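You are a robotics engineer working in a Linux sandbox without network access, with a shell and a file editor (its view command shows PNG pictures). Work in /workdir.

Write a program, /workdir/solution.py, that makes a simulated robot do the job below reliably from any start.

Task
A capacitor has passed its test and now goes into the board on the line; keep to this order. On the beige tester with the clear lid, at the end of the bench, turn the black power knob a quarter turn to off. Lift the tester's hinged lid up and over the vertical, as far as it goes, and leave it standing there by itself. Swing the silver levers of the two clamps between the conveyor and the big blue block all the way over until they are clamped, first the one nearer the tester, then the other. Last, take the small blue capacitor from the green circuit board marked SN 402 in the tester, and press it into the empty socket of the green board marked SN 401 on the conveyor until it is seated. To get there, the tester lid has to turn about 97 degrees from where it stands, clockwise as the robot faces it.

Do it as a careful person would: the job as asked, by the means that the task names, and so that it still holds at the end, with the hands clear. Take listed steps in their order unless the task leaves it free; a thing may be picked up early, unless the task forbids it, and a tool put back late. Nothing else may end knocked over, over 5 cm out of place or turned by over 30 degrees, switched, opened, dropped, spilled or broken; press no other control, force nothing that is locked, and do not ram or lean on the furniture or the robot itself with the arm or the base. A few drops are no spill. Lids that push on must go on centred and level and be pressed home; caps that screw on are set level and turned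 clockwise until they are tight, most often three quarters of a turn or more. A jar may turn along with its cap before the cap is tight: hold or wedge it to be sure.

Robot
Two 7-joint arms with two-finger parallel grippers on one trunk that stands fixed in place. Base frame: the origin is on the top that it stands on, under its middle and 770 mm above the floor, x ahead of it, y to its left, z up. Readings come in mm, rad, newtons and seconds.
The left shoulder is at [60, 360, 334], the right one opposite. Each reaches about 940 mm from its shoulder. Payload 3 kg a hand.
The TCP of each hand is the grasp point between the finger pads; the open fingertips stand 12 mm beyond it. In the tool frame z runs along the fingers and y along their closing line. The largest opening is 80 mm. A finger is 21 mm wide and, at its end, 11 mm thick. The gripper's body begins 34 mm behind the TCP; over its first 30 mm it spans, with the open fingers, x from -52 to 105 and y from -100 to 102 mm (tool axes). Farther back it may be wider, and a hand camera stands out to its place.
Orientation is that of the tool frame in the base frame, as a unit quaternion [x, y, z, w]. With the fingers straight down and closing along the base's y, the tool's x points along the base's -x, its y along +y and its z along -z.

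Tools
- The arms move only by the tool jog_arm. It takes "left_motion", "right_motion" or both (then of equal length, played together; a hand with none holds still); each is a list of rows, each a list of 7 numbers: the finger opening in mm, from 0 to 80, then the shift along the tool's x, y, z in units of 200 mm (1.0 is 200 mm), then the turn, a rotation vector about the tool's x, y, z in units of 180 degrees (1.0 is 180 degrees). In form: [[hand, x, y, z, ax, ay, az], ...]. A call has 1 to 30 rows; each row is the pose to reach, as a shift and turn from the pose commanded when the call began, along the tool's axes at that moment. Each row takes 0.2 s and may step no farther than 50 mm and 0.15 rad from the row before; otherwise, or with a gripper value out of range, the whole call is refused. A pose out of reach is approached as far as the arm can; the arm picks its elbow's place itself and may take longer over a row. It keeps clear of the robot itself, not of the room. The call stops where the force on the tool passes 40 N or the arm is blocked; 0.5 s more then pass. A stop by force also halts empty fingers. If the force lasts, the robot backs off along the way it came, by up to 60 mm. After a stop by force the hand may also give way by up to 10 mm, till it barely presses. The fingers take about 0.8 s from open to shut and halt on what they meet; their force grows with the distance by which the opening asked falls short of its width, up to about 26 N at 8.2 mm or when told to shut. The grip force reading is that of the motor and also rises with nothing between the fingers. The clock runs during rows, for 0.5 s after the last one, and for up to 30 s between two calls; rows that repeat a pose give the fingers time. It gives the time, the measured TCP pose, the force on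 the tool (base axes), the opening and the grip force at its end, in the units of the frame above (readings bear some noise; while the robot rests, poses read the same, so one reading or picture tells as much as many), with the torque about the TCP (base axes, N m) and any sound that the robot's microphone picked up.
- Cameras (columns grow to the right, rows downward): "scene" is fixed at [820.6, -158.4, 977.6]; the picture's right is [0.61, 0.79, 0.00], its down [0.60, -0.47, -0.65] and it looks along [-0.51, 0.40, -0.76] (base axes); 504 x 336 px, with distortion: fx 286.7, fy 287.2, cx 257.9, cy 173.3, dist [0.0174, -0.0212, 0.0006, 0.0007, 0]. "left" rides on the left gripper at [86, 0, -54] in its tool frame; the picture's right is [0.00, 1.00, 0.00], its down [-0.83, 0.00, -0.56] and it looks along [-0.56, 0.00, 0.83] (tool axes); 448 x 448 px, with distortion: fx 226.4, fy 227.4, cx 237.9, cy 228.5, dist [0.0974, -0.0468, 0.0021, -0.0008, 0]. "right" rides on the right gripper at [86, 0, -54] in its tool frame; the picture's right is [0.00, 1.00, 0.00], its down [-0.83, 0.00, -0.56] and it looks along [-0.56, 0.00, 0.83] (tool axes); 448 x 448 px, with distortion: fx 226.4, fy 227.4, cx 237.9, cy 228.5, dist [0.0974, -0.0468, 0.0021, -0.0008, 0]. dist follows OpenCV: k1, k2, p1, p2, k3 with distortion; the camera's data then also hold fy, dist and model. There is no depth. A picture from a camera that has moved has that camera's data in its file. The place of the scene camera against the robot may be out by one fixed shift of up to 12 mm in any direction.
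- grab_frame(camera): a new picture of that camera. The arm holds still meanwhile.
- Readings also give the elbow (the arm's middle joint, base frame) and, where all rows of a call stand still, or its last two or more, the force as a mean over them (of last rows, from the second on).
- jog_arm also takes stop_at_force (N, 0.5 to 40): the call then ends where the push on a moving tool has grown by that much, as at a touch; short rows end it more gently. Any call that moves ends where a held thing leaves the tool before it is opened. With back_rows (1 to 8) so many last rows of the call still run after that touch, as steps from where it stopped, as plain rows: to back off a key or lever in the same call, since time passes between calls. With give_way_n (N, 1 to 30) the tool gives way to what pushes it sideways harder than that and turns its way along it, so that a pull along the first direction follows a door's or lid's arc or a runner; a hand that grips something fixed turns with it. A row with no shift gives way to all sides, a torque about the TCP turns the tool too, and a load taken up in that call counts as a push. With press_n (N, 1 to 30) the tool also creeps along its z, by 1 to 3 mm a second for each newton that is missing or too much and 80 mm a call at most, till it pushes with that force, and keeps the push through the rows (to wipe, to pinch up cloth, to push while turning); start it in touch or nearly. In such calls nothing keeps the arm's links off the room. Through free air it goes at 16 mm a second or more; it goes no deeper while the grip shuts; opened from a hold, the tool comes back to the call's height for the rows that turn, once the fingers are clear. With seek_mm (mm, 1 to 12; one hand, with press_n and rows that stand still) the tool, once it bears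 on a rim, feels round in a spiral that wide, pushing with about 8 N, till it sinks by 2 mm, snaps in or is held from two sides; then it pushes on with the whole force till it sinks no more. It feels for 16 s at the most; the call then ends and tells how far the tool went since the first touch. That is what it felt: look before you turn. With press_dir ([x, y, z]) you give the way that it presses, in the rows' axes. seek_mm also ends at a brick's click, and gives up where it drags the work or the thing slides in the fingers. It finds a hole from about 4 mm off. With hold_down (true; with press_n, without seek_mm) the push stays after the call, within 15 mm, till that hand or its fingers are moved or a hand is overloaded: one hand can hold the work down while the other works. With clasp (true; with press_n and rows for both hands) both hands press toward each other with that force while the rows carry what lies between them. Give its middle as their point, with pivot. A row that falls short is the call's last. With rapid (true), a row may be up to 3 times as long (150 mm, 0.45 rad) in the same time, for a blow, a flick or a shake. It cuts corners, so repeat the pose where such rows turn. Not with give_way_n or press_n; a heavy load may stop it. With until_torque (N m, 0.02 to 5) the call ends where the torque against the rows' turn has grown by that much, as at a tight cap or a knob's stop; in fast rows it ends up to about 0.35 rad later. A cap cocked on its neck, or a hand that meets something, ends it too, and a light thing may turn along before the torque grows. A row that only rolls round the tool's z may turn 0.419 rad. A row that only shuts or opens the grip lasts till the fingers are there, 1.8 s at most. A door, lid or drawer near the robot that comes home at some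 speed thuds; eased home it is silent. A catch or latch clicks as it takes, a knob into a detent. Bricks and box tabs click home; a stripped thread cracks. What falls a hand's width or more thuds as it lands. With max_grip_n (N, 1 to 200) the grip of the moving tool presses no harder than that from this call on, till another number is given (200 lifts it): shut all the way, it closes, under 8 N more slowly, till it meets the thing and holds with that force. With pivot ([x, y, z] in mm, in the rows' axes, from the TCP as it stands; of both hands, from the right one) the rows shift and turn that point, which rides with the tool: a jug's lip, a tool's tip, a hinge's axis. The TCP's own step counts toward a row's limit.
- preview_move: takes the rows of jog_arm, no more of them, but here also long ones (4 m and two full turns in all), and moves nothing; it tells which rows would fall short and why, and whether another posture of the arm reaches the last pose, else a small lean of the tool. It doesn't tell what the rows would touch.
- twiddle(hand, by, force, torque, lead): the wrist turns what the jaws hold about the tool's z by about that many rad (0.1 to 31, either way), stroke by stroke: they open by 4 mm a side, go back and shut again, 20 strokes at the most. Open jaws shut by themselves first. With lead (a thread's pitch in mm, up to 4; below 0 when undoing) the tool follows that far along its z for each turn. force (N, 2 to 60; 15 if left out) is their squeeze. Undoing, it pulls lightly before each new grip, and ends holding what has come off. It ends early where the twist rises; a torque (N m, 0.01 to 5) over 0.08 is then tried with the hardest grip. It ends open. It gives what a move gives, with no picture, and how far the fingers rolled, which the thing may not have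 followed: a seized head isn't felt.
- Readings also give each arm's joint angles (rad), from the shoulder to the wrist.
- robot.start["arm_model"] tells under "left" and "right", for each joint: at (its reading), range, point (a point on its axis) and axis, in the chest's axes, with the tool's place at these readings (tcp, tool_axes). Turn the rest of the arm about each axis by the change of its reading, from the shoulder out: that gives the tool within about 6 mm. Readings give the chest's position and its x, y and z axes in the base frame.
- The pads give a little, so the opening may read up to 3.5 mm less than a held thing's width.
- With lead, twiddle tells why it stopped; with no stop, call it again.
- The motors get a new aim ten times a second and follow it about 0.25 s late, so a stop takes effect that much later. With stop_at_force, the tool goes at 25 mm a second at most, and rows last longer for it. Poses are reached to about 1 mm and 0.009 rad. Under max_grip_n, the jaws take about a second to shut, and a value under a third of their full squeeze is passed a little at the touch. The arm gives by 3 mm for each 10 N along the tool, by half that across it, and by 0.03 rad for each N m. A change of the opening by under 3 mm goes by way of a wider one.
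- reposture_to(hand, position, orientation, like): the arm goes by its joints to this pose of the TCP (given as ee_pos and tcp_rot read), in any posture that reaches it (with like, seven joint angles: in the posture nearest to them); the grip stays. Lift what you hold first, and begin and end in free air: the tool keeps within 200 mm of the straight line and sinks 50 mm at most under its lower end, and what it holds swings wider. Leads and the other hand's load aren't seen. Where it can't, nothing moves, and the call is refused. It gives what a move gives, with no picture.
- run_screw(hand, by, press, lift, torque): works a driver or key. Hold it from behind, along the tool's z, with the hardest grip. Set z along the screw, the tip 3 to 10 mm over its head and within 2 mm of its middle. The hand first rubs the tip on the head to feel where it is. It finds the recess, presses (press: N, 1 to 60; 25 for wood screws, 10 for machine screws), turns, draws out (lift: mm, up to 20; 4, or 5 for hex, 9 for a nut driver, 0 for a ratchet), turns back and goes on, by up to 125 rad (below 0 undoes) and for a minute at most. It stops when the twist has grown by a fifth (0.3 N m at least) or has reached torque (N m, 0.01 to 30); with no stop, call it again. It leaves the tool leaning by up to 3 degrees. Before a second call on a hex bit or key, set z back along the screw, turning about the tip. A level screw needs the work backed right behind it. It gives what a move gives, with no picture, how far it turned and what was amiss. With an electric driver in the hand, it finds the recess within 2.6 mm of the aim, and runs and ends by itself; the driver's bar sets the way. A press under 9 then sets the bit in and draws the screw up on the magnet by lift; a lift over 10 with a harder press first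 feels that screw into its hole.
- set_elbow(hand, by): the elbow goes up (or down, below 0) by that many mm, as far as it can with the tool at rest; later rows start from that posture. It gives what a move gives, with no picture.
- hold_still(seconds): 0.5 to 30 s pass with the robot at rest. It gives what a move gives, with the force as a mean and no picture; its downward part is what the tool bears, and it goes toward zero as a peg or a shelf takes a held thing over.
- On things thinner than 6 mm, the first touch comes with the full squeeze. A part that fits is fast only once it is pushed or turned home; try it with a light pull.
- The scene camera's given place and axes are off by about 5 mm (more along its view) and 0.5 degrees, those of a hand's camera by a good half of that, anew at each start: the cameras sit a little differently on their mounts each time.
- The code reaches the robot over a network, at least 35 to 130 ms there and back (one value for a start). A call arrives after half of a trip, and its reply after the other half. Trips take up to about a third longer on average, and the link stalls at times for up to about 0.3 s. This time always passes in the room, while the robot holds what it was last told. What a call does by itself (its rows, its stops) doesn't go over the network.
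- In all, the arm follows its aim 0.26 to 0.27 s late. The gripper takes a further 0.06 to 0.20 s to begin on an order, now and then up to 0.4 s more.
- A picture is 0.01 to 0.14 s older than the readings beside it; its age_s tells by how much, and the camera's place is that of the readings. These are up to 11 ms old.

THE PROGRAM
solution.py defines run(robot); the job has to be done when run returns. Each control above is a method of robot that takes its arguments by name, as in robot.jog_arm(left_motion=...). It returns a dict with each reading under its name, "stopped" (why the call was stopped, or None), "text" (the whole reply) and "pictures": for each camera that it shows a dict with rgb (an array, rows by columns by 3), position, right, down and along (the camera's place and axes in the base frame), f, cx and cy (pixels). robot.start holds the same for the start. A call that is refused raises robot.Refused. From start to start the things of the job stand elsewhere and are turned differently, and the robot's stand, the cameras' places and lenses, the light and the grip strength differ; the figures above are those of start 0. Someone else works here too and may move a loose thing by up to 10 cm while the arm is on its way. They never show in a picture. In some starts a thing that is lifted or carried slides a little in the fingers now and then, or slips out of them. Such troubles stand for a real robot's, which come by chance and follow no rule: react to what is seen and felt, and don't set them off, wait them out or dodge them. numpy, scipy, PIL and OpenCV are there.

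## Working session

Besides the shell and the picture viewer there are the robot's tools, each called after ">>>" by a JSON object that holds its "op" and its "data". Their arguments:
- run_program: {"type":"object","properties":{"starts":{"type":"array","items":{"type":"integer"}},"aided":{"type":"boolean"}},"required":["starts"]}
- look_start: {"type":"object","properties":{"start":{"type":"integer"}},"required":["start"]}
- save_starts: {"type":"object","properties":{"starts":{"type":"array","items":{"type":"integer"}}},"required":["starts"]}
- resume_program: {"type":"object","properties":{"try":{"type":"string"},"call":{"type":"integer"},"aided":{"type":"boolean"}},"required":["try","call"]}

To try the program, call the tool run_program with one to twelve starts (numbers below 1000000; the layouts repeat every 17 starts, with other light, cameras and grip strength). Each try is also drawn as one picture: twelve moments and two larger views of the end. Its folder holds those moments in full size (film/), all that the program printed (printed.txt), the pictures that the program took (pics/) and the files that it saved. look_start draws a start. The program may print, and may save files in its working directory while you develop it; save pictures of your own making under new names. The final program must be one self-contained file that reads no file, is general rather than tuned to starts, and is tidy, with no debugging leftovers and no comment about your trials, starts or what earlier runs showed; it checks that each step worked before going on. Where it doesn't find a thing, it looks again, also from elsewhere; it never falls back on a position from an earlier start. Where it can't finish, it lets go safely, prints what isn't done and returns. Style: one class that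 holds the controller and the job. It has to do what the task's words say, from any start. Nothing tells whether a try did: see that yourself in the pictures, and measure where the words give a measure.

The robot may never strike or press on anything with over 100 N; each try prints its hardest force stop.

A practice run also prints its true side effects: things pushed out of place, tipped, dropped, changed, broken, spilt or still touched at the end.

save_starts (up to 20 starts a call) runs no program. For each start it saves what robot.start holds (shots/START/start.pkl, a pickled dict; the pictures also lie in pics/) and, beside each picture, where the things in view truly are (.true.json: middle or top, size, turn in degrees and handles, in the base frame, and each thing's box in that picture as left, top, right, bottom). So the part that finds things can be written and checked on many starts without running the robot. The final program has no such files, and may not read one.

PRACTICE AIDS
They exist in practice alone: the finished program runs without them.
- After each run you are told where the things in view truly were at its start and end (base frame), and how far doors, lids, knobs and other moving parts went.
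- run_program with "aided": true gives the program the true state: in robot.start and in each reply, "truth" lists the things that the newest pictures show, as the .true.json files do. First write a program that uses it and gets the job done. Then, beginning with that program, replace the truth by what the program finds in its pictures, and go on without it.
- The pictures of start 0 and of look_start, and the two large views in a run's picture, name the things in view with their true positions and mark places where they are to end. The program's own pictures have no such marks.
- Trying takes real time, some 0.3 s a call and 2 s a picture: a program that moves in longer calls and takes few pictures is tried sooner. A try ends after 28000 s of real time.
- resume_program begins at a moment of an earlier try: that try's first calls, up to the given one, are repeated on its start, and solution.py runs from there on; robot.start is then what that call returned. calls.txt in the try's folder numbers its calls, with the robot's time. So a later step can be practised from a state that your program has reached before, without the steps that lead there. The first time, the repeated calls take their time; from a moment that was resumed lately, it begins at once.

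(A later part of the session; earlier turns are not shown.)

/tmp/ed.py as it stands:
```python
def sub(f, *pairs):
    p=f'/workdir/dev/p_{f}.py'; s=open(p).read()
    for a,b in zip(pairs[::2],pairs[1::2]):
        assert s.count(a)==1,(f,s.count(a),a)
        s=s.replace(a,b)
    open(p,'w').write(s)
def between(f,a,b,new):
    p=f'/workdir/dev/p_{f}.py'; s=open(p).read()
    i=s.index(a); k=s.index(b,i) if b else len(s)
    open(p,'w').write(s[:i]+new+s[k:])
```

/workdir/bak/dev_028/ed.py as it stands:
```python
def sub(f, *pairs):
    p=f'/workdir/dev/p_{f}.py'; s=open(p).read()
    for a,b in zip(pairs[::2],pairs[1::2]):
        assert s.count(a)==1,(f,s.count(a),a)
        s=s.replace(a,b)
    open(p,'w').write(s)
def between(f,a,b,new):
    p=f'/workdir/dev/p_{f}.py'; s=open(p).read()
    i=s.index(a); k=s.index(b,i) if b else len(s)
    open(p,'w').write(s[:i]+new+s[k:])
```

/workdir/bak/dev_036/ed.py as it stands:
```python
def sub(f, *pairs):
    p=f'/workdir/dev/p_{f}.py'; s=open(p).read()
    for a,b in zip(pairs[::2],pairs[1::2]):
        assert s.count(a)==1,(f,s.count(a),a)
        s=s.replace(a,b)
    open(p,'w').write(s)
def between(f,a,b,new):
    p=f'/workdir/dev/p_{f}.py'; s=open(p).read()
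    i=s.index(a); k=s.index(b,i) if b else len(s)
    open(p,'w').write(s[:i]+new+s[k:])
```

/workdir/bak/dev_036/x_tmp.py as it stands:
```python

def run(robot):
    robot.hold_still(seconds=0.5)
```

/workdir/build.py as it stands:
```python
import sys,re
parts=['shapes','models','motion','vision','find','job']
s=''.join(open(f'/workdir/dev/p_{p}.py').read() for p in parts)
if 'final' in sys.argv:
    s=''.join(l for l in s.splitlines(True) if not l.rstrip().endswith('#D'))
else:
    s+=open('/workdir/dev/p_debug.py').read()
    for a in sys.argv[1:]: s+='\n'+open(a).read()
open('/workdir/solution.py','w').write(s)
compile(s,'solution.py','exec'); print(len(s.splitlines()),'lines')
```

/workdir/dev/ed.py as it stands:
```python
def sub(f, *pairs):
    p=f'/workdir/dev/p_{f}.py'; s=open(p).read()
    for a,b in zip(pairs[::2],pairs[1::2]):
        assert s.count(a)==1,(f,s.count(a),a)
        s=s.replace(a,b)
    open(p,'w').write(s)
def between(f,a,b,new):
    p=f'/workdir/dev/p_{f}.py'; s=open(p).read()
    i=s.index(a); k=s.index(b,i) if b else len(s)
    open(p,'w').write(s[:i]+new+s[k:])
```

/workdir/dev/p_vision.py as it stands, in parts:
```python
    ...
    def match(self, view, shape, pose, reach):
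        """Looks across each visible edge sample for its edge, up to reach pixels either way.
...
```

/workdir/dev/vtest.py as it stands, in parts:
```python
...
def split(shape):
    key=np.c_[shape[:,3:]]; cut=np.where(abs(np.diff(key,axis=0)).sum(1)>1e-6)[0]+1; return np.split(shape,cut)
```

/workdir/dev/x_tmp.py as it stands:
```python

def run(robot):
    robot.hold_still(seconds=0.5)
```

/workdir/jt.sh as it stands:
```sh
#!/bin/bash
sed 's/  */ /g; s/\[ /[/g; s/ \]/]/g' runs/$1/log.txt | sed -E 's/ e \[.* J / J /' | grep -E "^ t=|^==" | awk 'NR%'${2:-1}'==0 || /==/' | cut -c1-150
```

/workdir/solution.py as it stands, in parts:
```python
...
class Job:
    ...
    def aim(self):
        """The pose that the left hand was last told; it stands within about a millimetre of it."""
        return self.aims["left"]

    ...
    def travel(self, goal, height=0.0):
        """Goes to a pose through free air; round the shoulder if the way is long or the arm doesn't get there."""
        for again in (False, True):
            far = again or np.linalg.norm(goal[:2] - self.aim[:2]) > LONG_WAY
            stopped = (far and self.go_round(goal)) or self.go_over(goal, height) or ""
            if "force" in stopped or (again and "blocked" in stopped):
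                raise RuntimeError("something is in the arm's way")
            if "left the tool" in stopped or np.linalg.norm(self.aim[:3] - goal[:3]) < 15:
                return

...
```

```bash
cd /workdir && for s in 56 59 61; do echo == $s; grep -B3 -A3 "TEXT" runs/036_start$s/log.txt | sed -E 's/ F \[.* g / g /' | cut -c1-420; done; grep -B2 -A2 ELBOW runs/036_start56/log.txt | sed -E 's/ F \[.* g / g /' | cut -c1-200
```

```text
== 56
  t=348.2 l 8 [ 92.2 631.5 180.1   0.2  -0.1   0.2] e [ 0.3 -1.7 -0.6  0.2 -0.1  0.2] g 79.8 0.0    J [-0.73 -0.89 -0.98  3.03 -0.91  0.94 -0.84] E [-143.  266.  571.] 
shot 19
CAPACITOR 0.97 [ 52.02 660.3   72.47   3.77   0.    -0.91] [ 50.   660.36  83.9    3.98   0.     0.  ]
  t=351.3 l 7 [ 52.7 661.3 141.    3.8  -0.2   0.1] e [ 0.7  1.  23.   0.  -0.2  0.1] g 69.7 0.0    J [-0.67 -0.64 -1.2   2.96 -1.    0.72 -0.87] E [-118.  318.  606.] TEXT t: 351.3 left_ee_pos: [52.7, 661.3, 141.0] left_tcp_rot: [-0.033, 0.999, 0.001, 0.002] left_force: [-0.1, -0.4, -1.1] left_torque: [0.0, 0.0, 0.02] left_finger_gap: 69.7 left_grip_force: 0.0 left_joint angles: [-0.672, -0.642, -1.199, 2.958, -0.99
  t=353.9 l 8 [ 53.7 660.1 319.3   3.8   0.3   0. ] e [ 1.  -1.2 -0.7  0.   0.3  0. ] g 69.7 0.2    J [-0.78 -1.05 -0.71  2.76 -0.62  1.35 -0.96] E [-152.  230.  542.] 
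  t=355.4 l 3 [ 53.4 678.8 319.7   3.8   0.3   0. ] e [ 0.6 -1.1 -0.3  0.   0.2  0. ] g 69.7 0.0    J [-0.74 -0.99 -0.74  2.72 -0.63  1.32 -0.97] E [-149.  245.  559.] 
  t=357.6 l 1 [ 53.5 678.8 319.5   3.8   0.2  -0.1] e [ 0.5 -0.8 -0.4 -0.   0.  -0.1] g 69.7 0.1 ELBOW   J [-1.4  -0.74 -0.18  2.76 -0.14  1.12 -1.4 ] E [ 18. 213. 623.] 
== 59
  t=362.2 l 5 [524.7  72.9 205.4   0.1   0.2  -0.1] e [ 0.4 -0.1 -0.2  0.3  0.2 -0.1] g 66.0 0.0    J [ 0.52  0.16  0.03  2.21 -0.    0.77  0.56] E [174. 295. 632.] 
  t=364.0 l 1 [524.7  72.9 205.5   0.1   0.1  -0.1] e [ 0.3 -0.  -0.1  0.3  0.1 -0.1] g 0.0 22.4    J [ 0.52  0.16  0.03  2.21 -0.    0.77  0.56] E [174. 295. 632.] 
  t=366.2 l 7 [524.3  72.4 190.6   0.1   0.1  -0.1] e [-0.  -0.6  3.   0.3  0.1 -0.1] g 0.0 23.1 {'stop_at_force': 5} stopped in row 7 (left hand): the force on the tool changed by as much as was asked; the commanded pose now lies on the row's line, as far along as the tool got  J [ 0.52  0.19  0.03  2.22 -0.    0.73  0.56] E [183. 288. 628.] 
  t=368.1 l 5 [524.9  72.  190.6   0.1  -0.1  -0.1] e [ 0.6 -0.4  6.   0.  -0.2 -0. ] g 0.0 22.9    J [ 0.52  0.19  0.03  2.22 -0.01  0.73  0.56] E [180. 287. 627.] TEXT t: 368.1 left_ee_pos: [524.9, 72.0, 190.6] left_tcp_rot: [-0.001, 1.0, -0.001, 0.001] left_force: [-0.4, 1.8, 12.4] left_torque: [0.09, 0.03, 0.01] left_finger_gap: 0.0 left_grip_force: 22.9 left_joint angles: [0.522, 0.192, 0.033, 2.22, -0.007, 0.72
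top -0.01
  t=370.4 l 6 [524.1  72.2 214.6   0.1   0.1  -0.1] e [-0.2 -0.2  0.  -0.   0.   0. ] g 0.0 22.9    J [ 0.52  0.15  0.04  2.21 -0.    0.79  0.56] E [172. 293. 632.] 
  t=373.2 l 9 [539.9  11.2 269.7 -25.1   0.1  -0.1] e [-0.2 -0.4 -0.2  0.2  0.1 -0.1] g 79.7 0.0    J [ 0.53  0.2   0.1   1.98 -0.02  0.97  0.2 ] E [181. 282. 628.] 
== 61
  t=392.6 l 5 [573.5  73.8 205.1  -0.3   0.1  -0. ] e [ 0.6  0.3 -0.5 -0.4  0.1 -0. ] g 66.0 0.0    J [ 0.54  0.27 -0.03  2.06  0.01  0.81  0.49] E [205. 278. 615.] 
  t=394.3 l 1 [573.4  73.8 205.1  -0.3   0.1  -0. ] e [ 0.3  0.2 -0.3 -0.3  0.1 -0. ] g 0.0 14.0    J [ 0.54  0.27 -0.03  2.06  0.01  0.81  0.49] E [205. 278. 615.] 
  t=396.6 l 7 [572.5  73.  190.8  -0.3   0.1  -0. ] e [-0.4 -0.5  3.2 -0.4  0.1 -0. ] g 0.0 14.2 {'stop_at_force': 5} stopped in row 7 (left hand): the force on the tool changed by as much as was asked; the commanded pose now lies on the row's line, as far along as the tool got  J [ 0.54  0.3  -0.03  2.07  0.01  0.78  0.5 ] E [208. 276. 611.] 
  t=398.6 l 5 [573.7  72.3 190.7  -0.3  -0.1  -0.1] e [ 1.2 -0.7  5.9  0.  -0.2 -0.1] g 0.0 14.6    J [ 0.54  0.3  -0.03  2.06  0.01  0.78  0.5 ] E [208. 276. 611.] TEXT t: 398.6 left_ee_pos: [573.7, 72.3, 190.7] left_tcp_rot: [0.003, 1.0, -0.001, 0.001] left_force: [-2.5, 1.8, 12.5] left_torque: [0.04, 0.1, -0.02] left_finger_gap: 0.0 left_grip_force: 14.6 left_joint angles: [0.539, 0.298, -0.031, 2.063, 0.014, 0.77
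top 0.14
  t=400.7 l 6 [572.9  73.4 213.8  -0.3   0.1  -0. ] e [ 0.4  0.4 -1.   0.   0.   0. ] g 0.0 14.2    J [ 0.54  0.26 -0.03  2.05  0.01  0.83  0.5 ] E [198. 280. 617.] 
  t=403.5 l 9 [588.4   9.8 270.3 -24.8   0.1   0.1] e [-0.5 -2.4  0.4  0.1  0.1  0.1] g 79.9 0.0    J [ 0.55  0.31  0.04  1.81 -0.02  1.02  0.16] E [212. 265. 610.] 
  t=170.2 l 12 [421.  650.6 318.7  90.2  -0.1   0.1] e [ 0.3  0.1 -1.3  0.2 -0.1  0.1] g 79.6 0.2    J [-1.83 -0.5   1.06  2.34  0.48  1.11  0.52] E [162. 264. 630.] 
  t=172.4 l 6 [309.9 561.9 320.3  90.2  -0.2   0.1] e [ 0.7  1.2  0.3  0.1 -0.2  0. ] g 79.6 0.0    J [-1.49 -0.96  0.72  2.72  0.59  1.29  0.37] E [ 96. 133. 567.] 
  t=174.5 l 1 [309.4 562.2 320.4  90.2  -0.2   0.2] e [-0.2  0.9  0.3  0.1 -0.   0.1] g 79.6 0.1 ELBOW   J [-0.93 -0.74  0.24  2.75  0.17  1.12  0.74] E [-19. 225. 620.] 
  t=178.0 l 1 [294.7 274.4 320.   -0.1  -0.2  -0.1] e [-0.2 -0.1  0.  -0.1 -0.2 -0.1] g 79.6 0.1 REPOSTURE   J [ 0.34 -1.03  0.01  2.92  0.01  1.25  0.34] E [-156.  435.  568.] 
  t=180.4 l 1 [388.8 240.1 450.1   0.   -0.1  -0.1] e [-0.1 -0.2  0.1  0.  -0.1 -0.1] g 79.6 0.0 REPOSTURE   J [ 0.32 -0.67  0.02  2.39  0.01  1.42  0.34] E [-64. 399. 632.] 
--
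  t=353.9 l 8 [ 53.7 660.1 319.3   3.8   0.3   0. ] e [ 1.  -1.2 -0.7  0.   0.3  0. ] g 69.7 0.2    J [-0.78 -1.05 -0.71  2.76 -0.62  1.35 -0.96] E [-152.  230.  542.] 
  t=355.4 l 3 [ 53.4 678.8 319.7   3.8   0.3   0. ] e [ 0.6 -1.1 -0.3  0.   0.2  0. ] g 69.7 0.0    J [-0.74 -0.99 -0.74  2.72 -0.63  1.32 -0.97] E [-149.  245.  559.] 
  t=357.6 l 1 [ 53.5 678.8 319.5   3.8   0.2  -0.1] e [ 0.5 -0.8 -0.4 -0.   0.  -0.1] g 69.7 0.1 ELBOW   J [-1.4  -0.74 -0.18  2.76 -0.14  1.12 -1.4 ] E [ 18. 213. 623.] 
  t=359.2 l 1 [ 53.  609.9 320.2   3.8  -0.2   0.1] e [-0.4 -0.   0.2  0.  -0.2  0.1] g 69.7 0.0 REPOSTURE   J [-1.55 -1.03 -0.05  2.92 -0.04  1.26 -1.49] E [ 50. 131. 567.] 
  t=360.8 l 1 [ 51.8 659.9 320.3   3.8  -0.2  -0.2] e [-0.2 -0.4  0.3  0.  -0.2 -0.2] g 69.7 0.0 REPOSTURE   J [-1.54 -0.81 -0.05  2.81 -0.04  1.14 -1.5 ] E [ 48. 190. 613.] 
```

```bash
cd /workdir && python3 - <<'E'
import glob,re,numpy as np
rows=[]
for f in sorted(glob.glob('runs/0[23]*/log.txt')):
    for l in open(f):
        m=re.match(r'\s+t=([\d.]+) l (\d+) \[([^\]]*)\] e \[([^\]]*)\] F \[([^\]]*)\]',l)
        if not m or 'stopped' in l: continue
        e=np.array(m[4].split(),float); F=np.linalg.norm(eval('['+m[5]+']'))
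        if F<2.5: rows.append((np.linalg.norm(e[:3]),f[5:16],m[1],m[3],e,l[l.index('J ['):][:48]))
d=np.array([r[0] for r in rows]); print(len(d),np.histogram(d,[0,1,2,3,4,5,6,8,15,1000])[0])
for r in rows:
    if r[0]>4.2: print(r[1:4],r[4][:3],r[5])
E
```

```text
3220 [1816 1121  220   48    1    0    0    0   14]
('020_start39', '112.0', '688.   38.4 491.5  -0.9   0.    0.3') [-32.4   5.6 185.7] J [-2.35 -0.91  1.98  0.5   0.89  1.97  0.28] E 
('020_start39', '116.1', '660.5  19.9 560.2  -1.9  -9.3   4.9') [-59.9 -12.9 254.4] J [-2.22 -0.81  1.96  0.52  0.71  1.92  0.29] E 
('020_start39', '119.3', '668.4  41.8 557.  -31.7  -4.7   2.3') [ -7.4 -17.3 305.8] J [-2.35 -0.8   2.08  0.47  0.76  1.96 -0.23] E 
('020_start39', '123.0', '668.2  45.8 557.2 -36.1  -4.1   2.5') [ -7.6 -13.3 306. ] J [-2.37 -0.8   2.1   0.44  0.76  1.98 -0.3 ] E 
('020_start39', '195.9', '703.2 -64.2 351.6 -20.   -0.1   0.1') [ -1.    0.3 -28.4] J [-2.31 -1.14  2.01  0.44  0.99  1.78  0.08] E 
('022_start36', '207.7', '255.1 421.1 316.1   9.1  -0.    0.1') [-10.5  45.3   0.1] J [-1.37 -1.72  0.73  2.92  0.76  1.88 -1.05] E 
('023_start36', '222.6', '294.8 411.8 301.    2.6  -0.1   0.1') [ -8.7 187.3   1. ] J [-1.28 -1.6   0.84  2.89  0.86  1.76 -1.04] E 
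('023_start36', '223.4', '294.8 412.2 301.1   2.6  -0.1   0.1') [-279.2  338.2   41.1] J [-1.28 -1.6   0.84  2.89  0.86  1.76 -1.04] E 
('026_start36', '274.9', '236.5  43.5 119.7 -62.3 -18.1   0.1') [34.2 52.4  0.6] J [-0.13  0.02  0.89  2.84 -1.4  -0.09  1.09] E 
('026_start36', '303.7', '257.9  96.3 319.3 -50.8 -32.6  -0.2') [ -2.1  -3.7 248.7] J [ 1.6  -1.3  -0.78  3.03 -1.17  0.94  0.79] E 
('026_start36', '304.5', '257.5  96.5 318.8 -50.8 -32.5   0. ') [ -2.5  -3.5 283.8] J [ 1.6  -1.3  -0.78  3.03 -1.17  0.94  0.79] E 
('026_start36', '314.1', '259.3  98.1 319.8 -50.2 -34.9   0.1') [ -0.7  -1.9 284.8] J [-0.02 -1.72  0.99  3.03  1.44  1.34 -0.8 ] E 
('028_start48', '189.0', ' 15.7 661.2 140.1   3.1  -0.2   0.2') [ 0.1  0.7 22.7] J [-0.77 -0.63 -1.22  2.95 -1.    0.72 -1.  ] E 
('036_start56', '351.3', ' 52.7 661.3 141.    3.8  -0.2   0.1') [ 0.7  1.  23. ] J [-0.67 -0.64 -1.2   2.96 -1.    0.72 -0.87] E 
```

```bash
cd /workdir && for s in 51 52; do awk '{d=$2-p; p=$2; if (d>5.5) printf "%s:%.0f ", $1, d}' runs/036_start$s/calls.txt; echo; done; nproc; sed -n '/== seating/,$p' runs/036_start52/log.txt | sed -E 's/ e \[.* g / g /; s/ J \[.*//' | cut -c1-130
```

```text
1:12 2:8 28:6 39:9 45:9 53:7 
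2:33 10:7 14:6 26:18 31:6 37:33 42:33 44:19 52:8 
2
== seating the capacitor
  t=309.8 l 4 [657.1  -0.2 320.4  -0.2  -0.2   0. ] g 80.0 0.0   
  t=313.4 l 1 [274.6 487.9 319.4  12.7   0.   -0.1] g 80.0 0.1 REPOSTURE  
  t=316.2 l 1 [ 48.3 609.8 319.8  25.   -0.    0.1] g 80.0 0.1 REPOSTURE  
  t=318.3 l 1 [ 40.8 772.2 319.7  25.    0.1   0. ] g 80.0 0.1 REPOSTURE  
  t=320.9 l 8 [ 41.4 770.6 175.5  25.4   0.1   0.1] g 80.0 0.1   
shot 18
  t=324.1 l 8 [ 51.1 685.9 181.2   0.5  -0.3  -0. ] g 80.0 0.1   
shot 19
CAPACITOR 0.97 [ 10.5  711.71  72.09   5.23   0.    -0.35] [  8.68 711.94  83.01   4.89   0.     0.  ]
  t=327.3 l 7 [ 11.4 711.1 117.9   5.    0.1   0. ] g 70.0 0.1   
shot 20
still there 1.0
print 0.43
  t=329.9 l 5 [ 10.3 711.4 117.9   5.    0.1   0. ] g 70.0 0.1   
  t=331.8 l 4 [ 10.1 711.1 100.8   5.    0.1   0. ] g 70.0 0.1 {'stop_at_force': 8}  
  t=333.8 l 4 [ 10.2 711.7  82.8   5.    0.1   0. ] g 70.0 0.0 {'stop_at_force': 8}  
  t=335.8 l 1 [ 10.2 711.5  82.8   5.5   0.1  -0.1] g 49.2 22.0   
  t=337.7 l 5 [ 10.5 711.9  94.6   5.5   0.1   0. ] g 49.2 22.0   
  t=340.4 l 9 [ 10.3 711.9 319.8   5.5   0.1   0. ] g 49.2 21.7   
  t=343.1 l 1 [269.4 496.8 320.1   2.5  -0.2  -0. ] g 49.2 22.5 REPOSTURE  
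  t=346.0 l 1 [272.6 228.6 319.5   0.    0.    0. ] g 49.2 21.9 REPOSTURE  
  t=348.8 l 1 [523.8  73.5 319.5  -0.1   0.    0.1] g 49.2 21.7 REPOSTURE  
  t=351.1 l 7 [524.2  74.9 218.3   0.    0.2   0.1] g 49.2 21.7   
shot 21
board 0.84 [523.78  74.13 156.75  -0.1    0.     0.  ]
held 0.85 [  0.97   0.73 -10.05  -0.02  -1.03  -0.61]
  t=354.3 l 5 [522.9  73.5 189.5   0.    1.1   0.6] g 49.2 21.7   
shot 22
board 0.68 [523.72  74.22 156.75   0.05   0.     0.  ]
held 0.92 [ 1.31  0.77 -9.94  0.44 -0.56 -0.26]
  t=356.9 l 3 [522.   72.8 186.8  -0.5   0.7   0.5] g 49.2 21.8   
  t=358.9 l 7 [522.9  73.7 178.   -0.5   0.7   0.5] g 49.2 21.5 {'stop_at_force': 7} stopped in row 6 (left hand): the force on th
depth 0.3
  t=360.4 l 1 [522.   73.9 177.9  -0.5   0.7   0.5] g 65.9 0.0   
  t=362.2 l 4 [522.4  73.3 208.2  -0.5   0.7   0.5] g 65.9 0.0   
offset [-0.  0.  0.  0.  0.  0.]
  t=364.1 l 5 [523.3  73.7 205.6   0.   -0.2  -0.1] g 65.9 0.0   
  t=365.8 l 1 [523.   73.8 205.5   0.   -0.2  -0.1] g 0.1 17.8   
  t=367.9 l 7 [523.1  73.9 190.7   0.   -0.1  -0.1] g 0.1 16.8 {'stop_at_force': 5} stopped in row 6 (left hand): the force on the
  t=369.8 l 5 [523.6  73.6 190.6   0.   -0.3  -0.1] g 0.1 17.0   
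top -0.15
  t=372.0 l 6 [522.9  74.4 214.8   0.   -0.2  -0.1] g 0.1 17.1   
  t=374.7 l 9 [539.8  12.8 270.2 -24.7   0.1   0.1] g 80.1 0.0   
shot 23
  t=377.8 l 8 [563.3 102.  274.5  -0.    0.1  -0.2] g 80.1 0.1   
shot 24
CAPACITOR 0.98 [522.9   74.44 166.71  -0.46   0.     0.33] [521.56  74.45 175.21   0.34   0.     0.  ]
offset [-0.82  0.22 -1.05 -0.51  0.    0.33]
  t=379.6 l 1 [563.4 102.  274.5  -0.    0.1  -0.2] g 80.1 0.1   
  t=381.7 l 6 [563.2 101.9 334.9  -0.    0.1  -0.2] g 80.1 0.1   
```

```bash
cd /workdir && cat > /tmp/e.py <<'E'
exec(open('/workdir/dev/ed.py').read())
sub('motion', "np.linalg.norm(self.aim[:3] - goal[:3]) < 15:", "np.linalg.norm(self.aim[:3] - goal[:3]) < 6:")
E
python3 /tmp/e.py; python3 build.py final; awk 'length>120{print FILENAME": "FNR": "length}' solution.py; python3 - <<'E'
import ast,re,collections
s=open('/workdir/solution.py').read(); t=ast.parse(s)
words=collections.Counter(re.findall(r'[A-Za-z_]\w*',s))
names=[]
for n in ast.walk(t):
    if isinstance(n,(ast.FunctionDef,ast.ClassDef)): names.append(n.name)
for n in t.body:
    if isinstance(n,ast.Assign):
        names+= [x.id for tg in n.targets for x in ast.walk(tg) if isinstance(x,ast.Name)]
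print('unused',[n for n in names if words[n]<2])
for f in ast.walk(t):
    if isinstance(f,ast.FunctionDef):
        st={x.id for x in ast.walk(f) if isinstance(x,ast.Name) and isinstance(x.ctx,ast.Store)}|{a.arg for a in f.args.args}
        ld={x.id for x in ast.walk(f) if isinstance(x,ast.Name) and isinstance(x.ctx,ast.Load)}
        if st-ld-{'_','self'}: print(f.name,st-ld)
print(re.findall(r'.*(?:open\(|pickle|note\(|jogged|keep\(|#D|truth).*',s))
E
sed -n '/def raise_elbow/,/def fingers/p;/def insert/,/def press_home/p;/    def run/,$p' solution.py
```

```text
948 lines
unused ['__init__']
[]
    def raise_elbow(self):
        """Brings up an elbow that hangs to the side. Gives why it was stopped, or None.

        A swing by the joints would else sink onto the lid or rise into the beam of the line. The elbow only gets
        there close to the shoulder if the upper arm leans back, and far from it if it leans forward.
        """
        _, lean, roll = self.readings["left_joint angles"][:3]
        if abs(roll) < 0.5:
            return None
        distance, bearings = DRAWN_IN if lean < 0 else REACHED_OUT
        spot = at_bearing(np.clip(bearing_of(self.aim), *bearings), distance, SWING_HEIGHT)
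        stopped = self.follow([np.r_[spot, self.aim[3:]]])
        if not stopped:
            self.readings.update(self.robot.set_elbow(hand="left", by=300))
        return stopped

    def go_round(self, goal):
        """Swings close round the shoulder, and so over the bench, to over a pose. Gives why it was stopped, or None."""
        start = np.r_[self.aim[:2], SWING_HEIGHT, self.aim[3:]]
        stopped = self.follow([start, np.r_[start[:4], 0, 0]]) or self.raise_elbow()
        ends = [np.clip(bearing_of(pose), *SWING_BEARINGS) for pose in (self.aim, goal)]
        for bearing, yaw in np.linspace([ends[0], start[3]], [ends[1], goal[3]], 2 + int(np.ptp(ends) // 70))[1:]:
            stopped = stopped or self.reposture(np.r_[at_bearing(bearing, SWING_RADIUS, SWING_HEIGHT), yaw, 0, 0])
        return stopped or self.reposture(raised(goal, max(SWING_HEIGHT - goal[2], 0)))

    def go_over(self, goal, height):
        """Goes up, across at this height or where there is room, and down. Gives why it was stopped, or None."""
        across = np.array([self.aim, goal])
        across[:, 2] = max(*across[:, 2], height)
        while across[0, 2] < SWING_HEIGHT and min(map(self.room, np.linspace(*across, 7))) < 0:
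            across[:, 2] += 20
        return self.follow([*across, goal])

    def travel(self, goal, height=0.0):
        """Goes to a pose through free air; round the shoulder if the way is long or the arm doesn't get there."""
        for again in (False, True):
            far = again or np.linalg.norm(goal[:2] - self.aim[:2]) > LONG_WAY
            stopped = (far and self.go_round(goal)) or self.go_over(goal, height) or ""
            if "force" in stopped or (again and "blocked" in stopped):
                raise RuntimeError("something is in the arm's way")
            if "left the tool" in stopped or np.linalg.norm(self.aim[:3] - goal[:3]) < 6:
                return

    def fingers(self, opening):
    def insert(self):
        """Carries the capacitor to the socket, lines it up by eye and pushes it in. Tells whether it went in."""
        def over(height, shift=(0, 0)):
            return chain(chain(self.board, SEATED + np.r_[shift, height, NONE]), inverse(held))

        held = np.r_[-CAPACITOR_GRIP * Z, NONE]
        for height, shift in [(40, (0, 0)), *((12, shift) for shift in PROBES)]:
            if self.holding():
                self.travel(over(height))
            if not self.holding():
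                return False
            view = self.look()
            moved = self.sweep(view, BOARD, self.board[2], self.board, 110, self.board[3] + np.arange(-32, 33, 4), 2)
            agreement, board = self.best_fit([view], BOARD, [self.board, *moved], [5, 5, 0, 2, 0, 0])
            if agreement > 0.55:
                self.board = board
            if agreement > 0.55 or not self.came_along(view, height, agreement):
                now = self.in_hand(view, held)
                if now is None:
                    continue
                slid, held = np.linalg.norm(now[:3] - held[:3]), now
                if height > 20 or slid > 1.5:
                    continue
            if self.push_in(over(0, shift)):
                return True
        return False

    def push_in(self, goal):
        """Pushes the held capacitor down to this pose of the hand; backs off a rim. Tells whether it got there."""
        self.follow([raised(goal, 9)])
        if self.follow([raised(goal, -3)], step=3, stop_at_force=7) and self.hand()[2] > goal[2] + 2:
            self.follow([raised(self.aim, -6)], step=2)
        if self.hand()[2] < goal[2] + 3:
            return True
        self.follow([raised(self.hand(), 6)])
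        return False

    def came_along(self, view, height, agreement):
        """Whether the board is seen better at this height, hanging on the capacitor that is already in its socket."""
        hanging, _ = self.best_fit([view], BOARD, [raised(self.board, height)], [10, 10, 2, 5, 5, 5])
        return hanging > max(agreement, 0.45)

    def press_home(self):
    def run(self):
        steps = [("switching the tester off", self.switch_off), ("opening the lid", self.open_lid),
                 ("closing the clamps", self.close_clamps), ("seating the capacitor", self.move_capacitor)]
        done = 0
        try:
            self.follow([np.r_[SHOULDERS["right"][:2] + [340, 0], max(self.hand("right")[2], 420), NONE]], side="right")
            for _, step in steps:
                step()
                done += 1
            print("The job is done.")
        except (RuntimeError, self.robot.Refused) as trouble:
            print(f"Stopped, because {trouble}. Not done:", ", ".join(name for name, _ in steps[done:]))
        self.let_go(80)


def run(robot):
    Job(robot).run()
```

```bash
cd /workdir && cat drop.sh dr.sh dev/x_drop.py; sed -n 70,82p runs/021_start36/calls.txt; ls runs | tail -30 | tr '\n' ' '
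```

```text
#!/bin/bash
# drop.sh RUNDIR "DROPS"
python3 - "$1" "$2" <<'P'
import sys,re,os
log=open(f'/workdir/runs/{sys.argv[1]}/log.txt').read()
def nums(s): return [float(x) for x in s.split()]
t=re.findall(r'^TESTER \[(.*?)\]',log,re.M)[-1]; b,m=re.findall(r'^BOARD \[(.*?)\] \[(.*?)\]',log,re.M)[-1]
s=open('/workdir/dev/x_drop.py').read().replace('__DROPS__',sys.argv[2]).replace('__STATE__',str([nums(t),nums(b),nums(m)]))
open('/workdir/dev/x_tmp.py','w').write(s)
os.system('cd /workdir && python3 build.py dev/x_tmp.py')
P
#!/bin/bash
grep -E "^(held|depth|touch|hanging|rough|top|print|still|grips|CAPACITOR|DROP|higher)|blocked|passed|keeps" runs/$1*/log.txt | sed 's/  */ /g; s/\[ /[/g; s/ \]/]/g' | sed -E 's/^(CAPACITOR[^]]*\]).*/\1/; s/^ t=([0-9.]+) . [0-9]+ (\[[^]]*\]).*(stopped.{60}).*/T\1 \2 \3/' | cut -c1-130 | tr '\n' ';' | sed 's/DROP/\nDROP/g; s/CAPACITOR/\n C/g; s/still there/st/g; s/print/pr/g'; echo

DROPS = __DROPS__
STATE = __STATE__

def run(robot):
    robot.start["pictures"] = {}
    job = Job.__new__(Job)
    job.robot, job.readings = robot, dict(robot.start)
    job.aims = {side: job.hand(side) for side in SHOULDERS}
    job.opening, job.clicked, job.views, job.obstacles = 80.0, False, {}, []
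    job.tester, job.board, job.mount = (np.array(v, float) for v in STATE)
    drops = list(DROPS)
    real = Job.insert
    def insert(self):
        if not drops:
            return real(self)
        goal = raised(chain(self.board, SEATED), 50)
        where = np.array(drops.pop(0), float)
        self.note("DROP", where)
        pose = np.r_[where[:3], self.aim[3:]]
        if len(where) > 3:
            pose[3:] = where[3], where[4], 0
            self.travel(pose, 200)
            self.fingers(60); self.follow([backed(self.aim, 50)]); self.follow([np.r_[self.aim[:2], 250, self.aim[3], 0, 0]]); self.fingers(0)
            return False
        self.travel(pose, 300 if where[2] >= 300 else 0)
        way = (goal[:2] - where[:2]) / np.linalg.norm(goal[:2] - where[:2])
        self.opening = 56.0
        self.jog([pose + np.r_[way * d, 0, 0, 0, 0] for d in (5, 15, 30, 50)])
        self.opening = 0.0
        self.follow([np.r_[self.aim[:2] + way * 60, max(self.aim[2], 260), self.aim[3:]]])
        return False
    Job.insert = insert
    offsets = list(globals().get("OFFSETS", []))
    fit = Job.best_fit
    def best_fit(self, views, shape, guesses, leeway):
        a, pose = fit(self, views, shape, guesses, leeway)
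        if shape is BOARD and leeway[2] == 0 and offsets and a > 0.55:
            self.note("top OFFSET", offsets[0])
            pose = pose + np.r_[offsets.pop(0), 0, 0, 0, 0]
        return a, pose
    Job.best_fit = best_fit
    try:
        for _ in range(len(DROPS) + 1):
            before = len(drops)
            try:
                job.move_capacitor()
                print("seated; drops left", len(drops))
                break
            except RuntimeError as e:
                print("STOP", e, "drops left", len(drops))
                if "isn't seated" not in str(e) or before - len(drops) < 3: break
    finally:
        job.let_go(80)
70 153.2 s jog_arm
71 154.2 s jog_arm
72 155.2 s jog_arm
73 157.0 s jog_arm
74 158.6 s jog_arm
75 160.4 s jog_arm
76 160.4 s grab_frame
77 162.0 s jog_arm
78 166.2 s reposture_to
79 167.7 s reposture_to
80 169.9 s jog_arm
81 169.9 s grab_frame
82 172.2 s jog_arm
027_start40 028_start41 028_start42 028_start43 028_start44 028_start45 028_start46 028_start47 028_start48 028_start49 028_start50 029_start46 030_start46 031_start39 032_start46 033_start46 034_start46 035_start46 036_start51 036_start52 036_start53 036_start54 036_start55 036_start56 036_start57 036_start58 036_start59 036_start60 036_start61 036_start63 
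```

```bash
cd /workdir && ./drop.sh 021_start36 "[(305,400,320),(280,240,320),(150,620,320)]"
```

```text
1050 lines
```

>>> {"op": "resume_program", "data": {"try": "021_start36", "call": 77}}

```text
start 36: the program ran to its end; ended at 466 s after 182 calls; force stops 0; side effects: cap was dropped, not set down; picture: runs/037_start36/film.png
truly, at the start (base frame, mm): tester power switch middle [45.0, 800.0, 70.0], turned to 90.0 degrees (shut 0.0, open 90.0); tester lid middle [200.0, 710.0, 94.0], turned to -0.0 degrees (shut 0.0, open 100.0); left swing clamp middle [664.0, 151.0, 199.0], turned to 0.0 degrees (shut 0.0, open 58.0); right swing clamp middle [664.0, 23.0, 198.0], turned to 0.0 degrees (shut 0.0, open 58.0); blue capacitor middle [42.0, 710.0, 73.0], turned -90.0 degrees; board SN 401 socket top [574.0, 74.0, 157.0], turned -90.0 degrees; circuit board middle [574.0, 74.0, 159.0], turned -90.0 degrees; board carrier middle [574.0, 74.0, 156.0], turned -90.0 degrees; circuit board middle [42.0, 710.0, 64.0], turned -90.0 degrees; test button middle [48.0, 615.0, 65.0], slid to -0.0 (shut 0.0, open 3.0); board tester cord middle [207.0, 936.0, 10.0]; board tester plug middle [338.0, 980.0, 95.0], turned -90.0 degrees
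truly, at the end (base frame, mm): tester power switch middle [45.0, 800.0, 70.0], turned to 0.0 degrees (shut 0.0, open 90.0); tester lid middle [326.0, 710.0, 152.0], turned to 99.9 degrees (shut 0.0, open 100.0); left swing clamp middle [644.0, 137.0, 199.0], turned to 58.0 degrees (shut 0.0, open 58.0); right swing clamp middle [644.0, 9.0, 198.0], turned to 58.0 degrees (shut 0.0, open 58.0); blue capacitor middle [573.0, 73.0, 168.0], turned -90.0 degrees; board SN 401 socket top [573.0, 73.0, 157.0], turned -90.0 degrees; left clamp piston middle [618.0, 142.0, 169.0], slid to 1.6 (shut 0.0, open 4.0); circuit board middle [573.0, 73.0, 159.0], turned -90.0 degrees; right clamp piston middle [618.0, 15.0, 169.0], slid to 1.6 (shut 0.0, open 4.0); board carrier middle [574.0, 73.0, 156.0], turned -90.0 degrees; board carrier middle [574.0, -426.0, 156.0], turned -90.0 degrees; small pin header middle [675.0, -358.0, 165.0], turned -115.0 degrees; small pin header middle [678.0, -382.0, 165.0], turned -68.0 degrees; small pin header middle [675.0, -430.0, 165.0], turned -74.0 degrees; small pin header middle [681.0, -406.0, 165.0], turned -71.0 degrees; lamp switch middle [330.0, -495.0, 65.0], turned to 0.0 degrees (shut 0.0, open 90.0)
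truly, parts that move: tester power switch turns from 0 (shut) to 90 (open) degrees: 90 at the start, -0 to 90 on the way, 0 at the end; tester lid turns from 0 (shut) to 100 (open) degrees: -0 at the start, -0 to 99.9 on the way, 99.9 at the end; left swing clamp turns from 0 (shut) to 58 (open) degrees: 0 at the start, 0 to 58 on the way, 58 at the end; right swing clamp turns from 0 (shut) to 58 (open) degrees: 0 at the start, 0 to 58 on the way, 58 at the end; test button slides from 0 (shut) to 3 (open) mm: -0 at the start, -0 to -0 on the way, -0 at the end; lamp switch turns from 0 (shut) to 90 (open) degrees: 0 at the start, 0 to 0 on the way, 0 at the end; main switch turns from 0 (shut) to 90 (open) degrees: 90 at the start, 90 to 90 on the way, 90 at the end; left clamp piston slides from 0 (shut) to 4 (open) mm: 1.6 at the start, 1.6 to 1.6 on the way, 1.6 at the end
seated; drops left 0
```

```bash
cd /workdir && ./dr.sh 037; grep -c ELBOW runs/037_start36/log.txt; grep "TEXT\|REFUSED" runs/037_start36/log.txt | cut -c1-120; python3 build.py final; cp solution.py bak/solution_final_a.py; md5sum solution.py
```

```text
 C 0.91 [50.01 710.03 73.18 2.81 0. -1.63];st 1.0;pr 0.43;
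DROP [305. 400. 320.];rough [300.63 392.62 60. 3.3 0. 0.] [303.29 399.56 18.11 2.68 0. 0.];
 C 0.9 [305.15 400.02 10.44 2.14 0. -1.75];grips 11 [307.86 400.13 23.58 2.14 15. 0.] 15;
 C 0.94 [243.14 40.82 10.66 -59.72 0. -0.09];st 1.0;pr 0.49;
DROP [280. 240. 320.];rough [280.39 233.37 60. -59.57 0. 0.] [281.64 239.34 20.57 -60.12 0. 0.];
 C 0.94 [282.87 237.71 10.61 -59.26 0. 0.57];grips 16 [284.26 235.37 23.76 -59.26 15. 0.] 15;
 C 0.87 [248.17 46.24 11.02 -59.75 0. 1.44];st 1.0;pr 0.49;
DROP [150. 620. 320.];rough [237.14 475.76 60. 25.49 0. 0.] [251.74 469. 16.72 25.1 0. 0.];
 C 0.95 [253.59 470.41 9.06 27.97 0. 6.3];grips 1 [258.04 467.62 21.16 -32.03 30. -0.] 30;
 C 0.72 [234.73 34.88 13.22 -58.82 0. -6.99];st 0.51;pr 0.02;pr 0.22;grips 36 [232.87 37.95 26.08 -58.82 -20. -0.] 40;
 C 1.0 [242.13 43.58 10.77 -60.47 0. -1.13];st 1.0;pr 0.51;held 0.87 [-0.44 0.04 -9.83 0.85 -0.81 0.34];hanging 0.23 [572.55 77.02 171.12 -0.22 0.32 -2.17];held 1.0 [-0.41 -0.25 -9.73 0.35 -0.63 -0.25];depth 0.26;top -0.31;
 C 0.89 [572.64 73.24 167.52 -0.63 0. -1.53];
3
  t=281.7 l 8 [300.9 215.  128.7 -51.3  -0.2  -0.2] e [21.9 21.   0.7  8.8 -0.2 -0.2] F [-1.1, 0.1, 0.6] T [-0.03, -0.02
948 lines
a3194a6eb63884668e047724b47cfd4c  solution.py
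```

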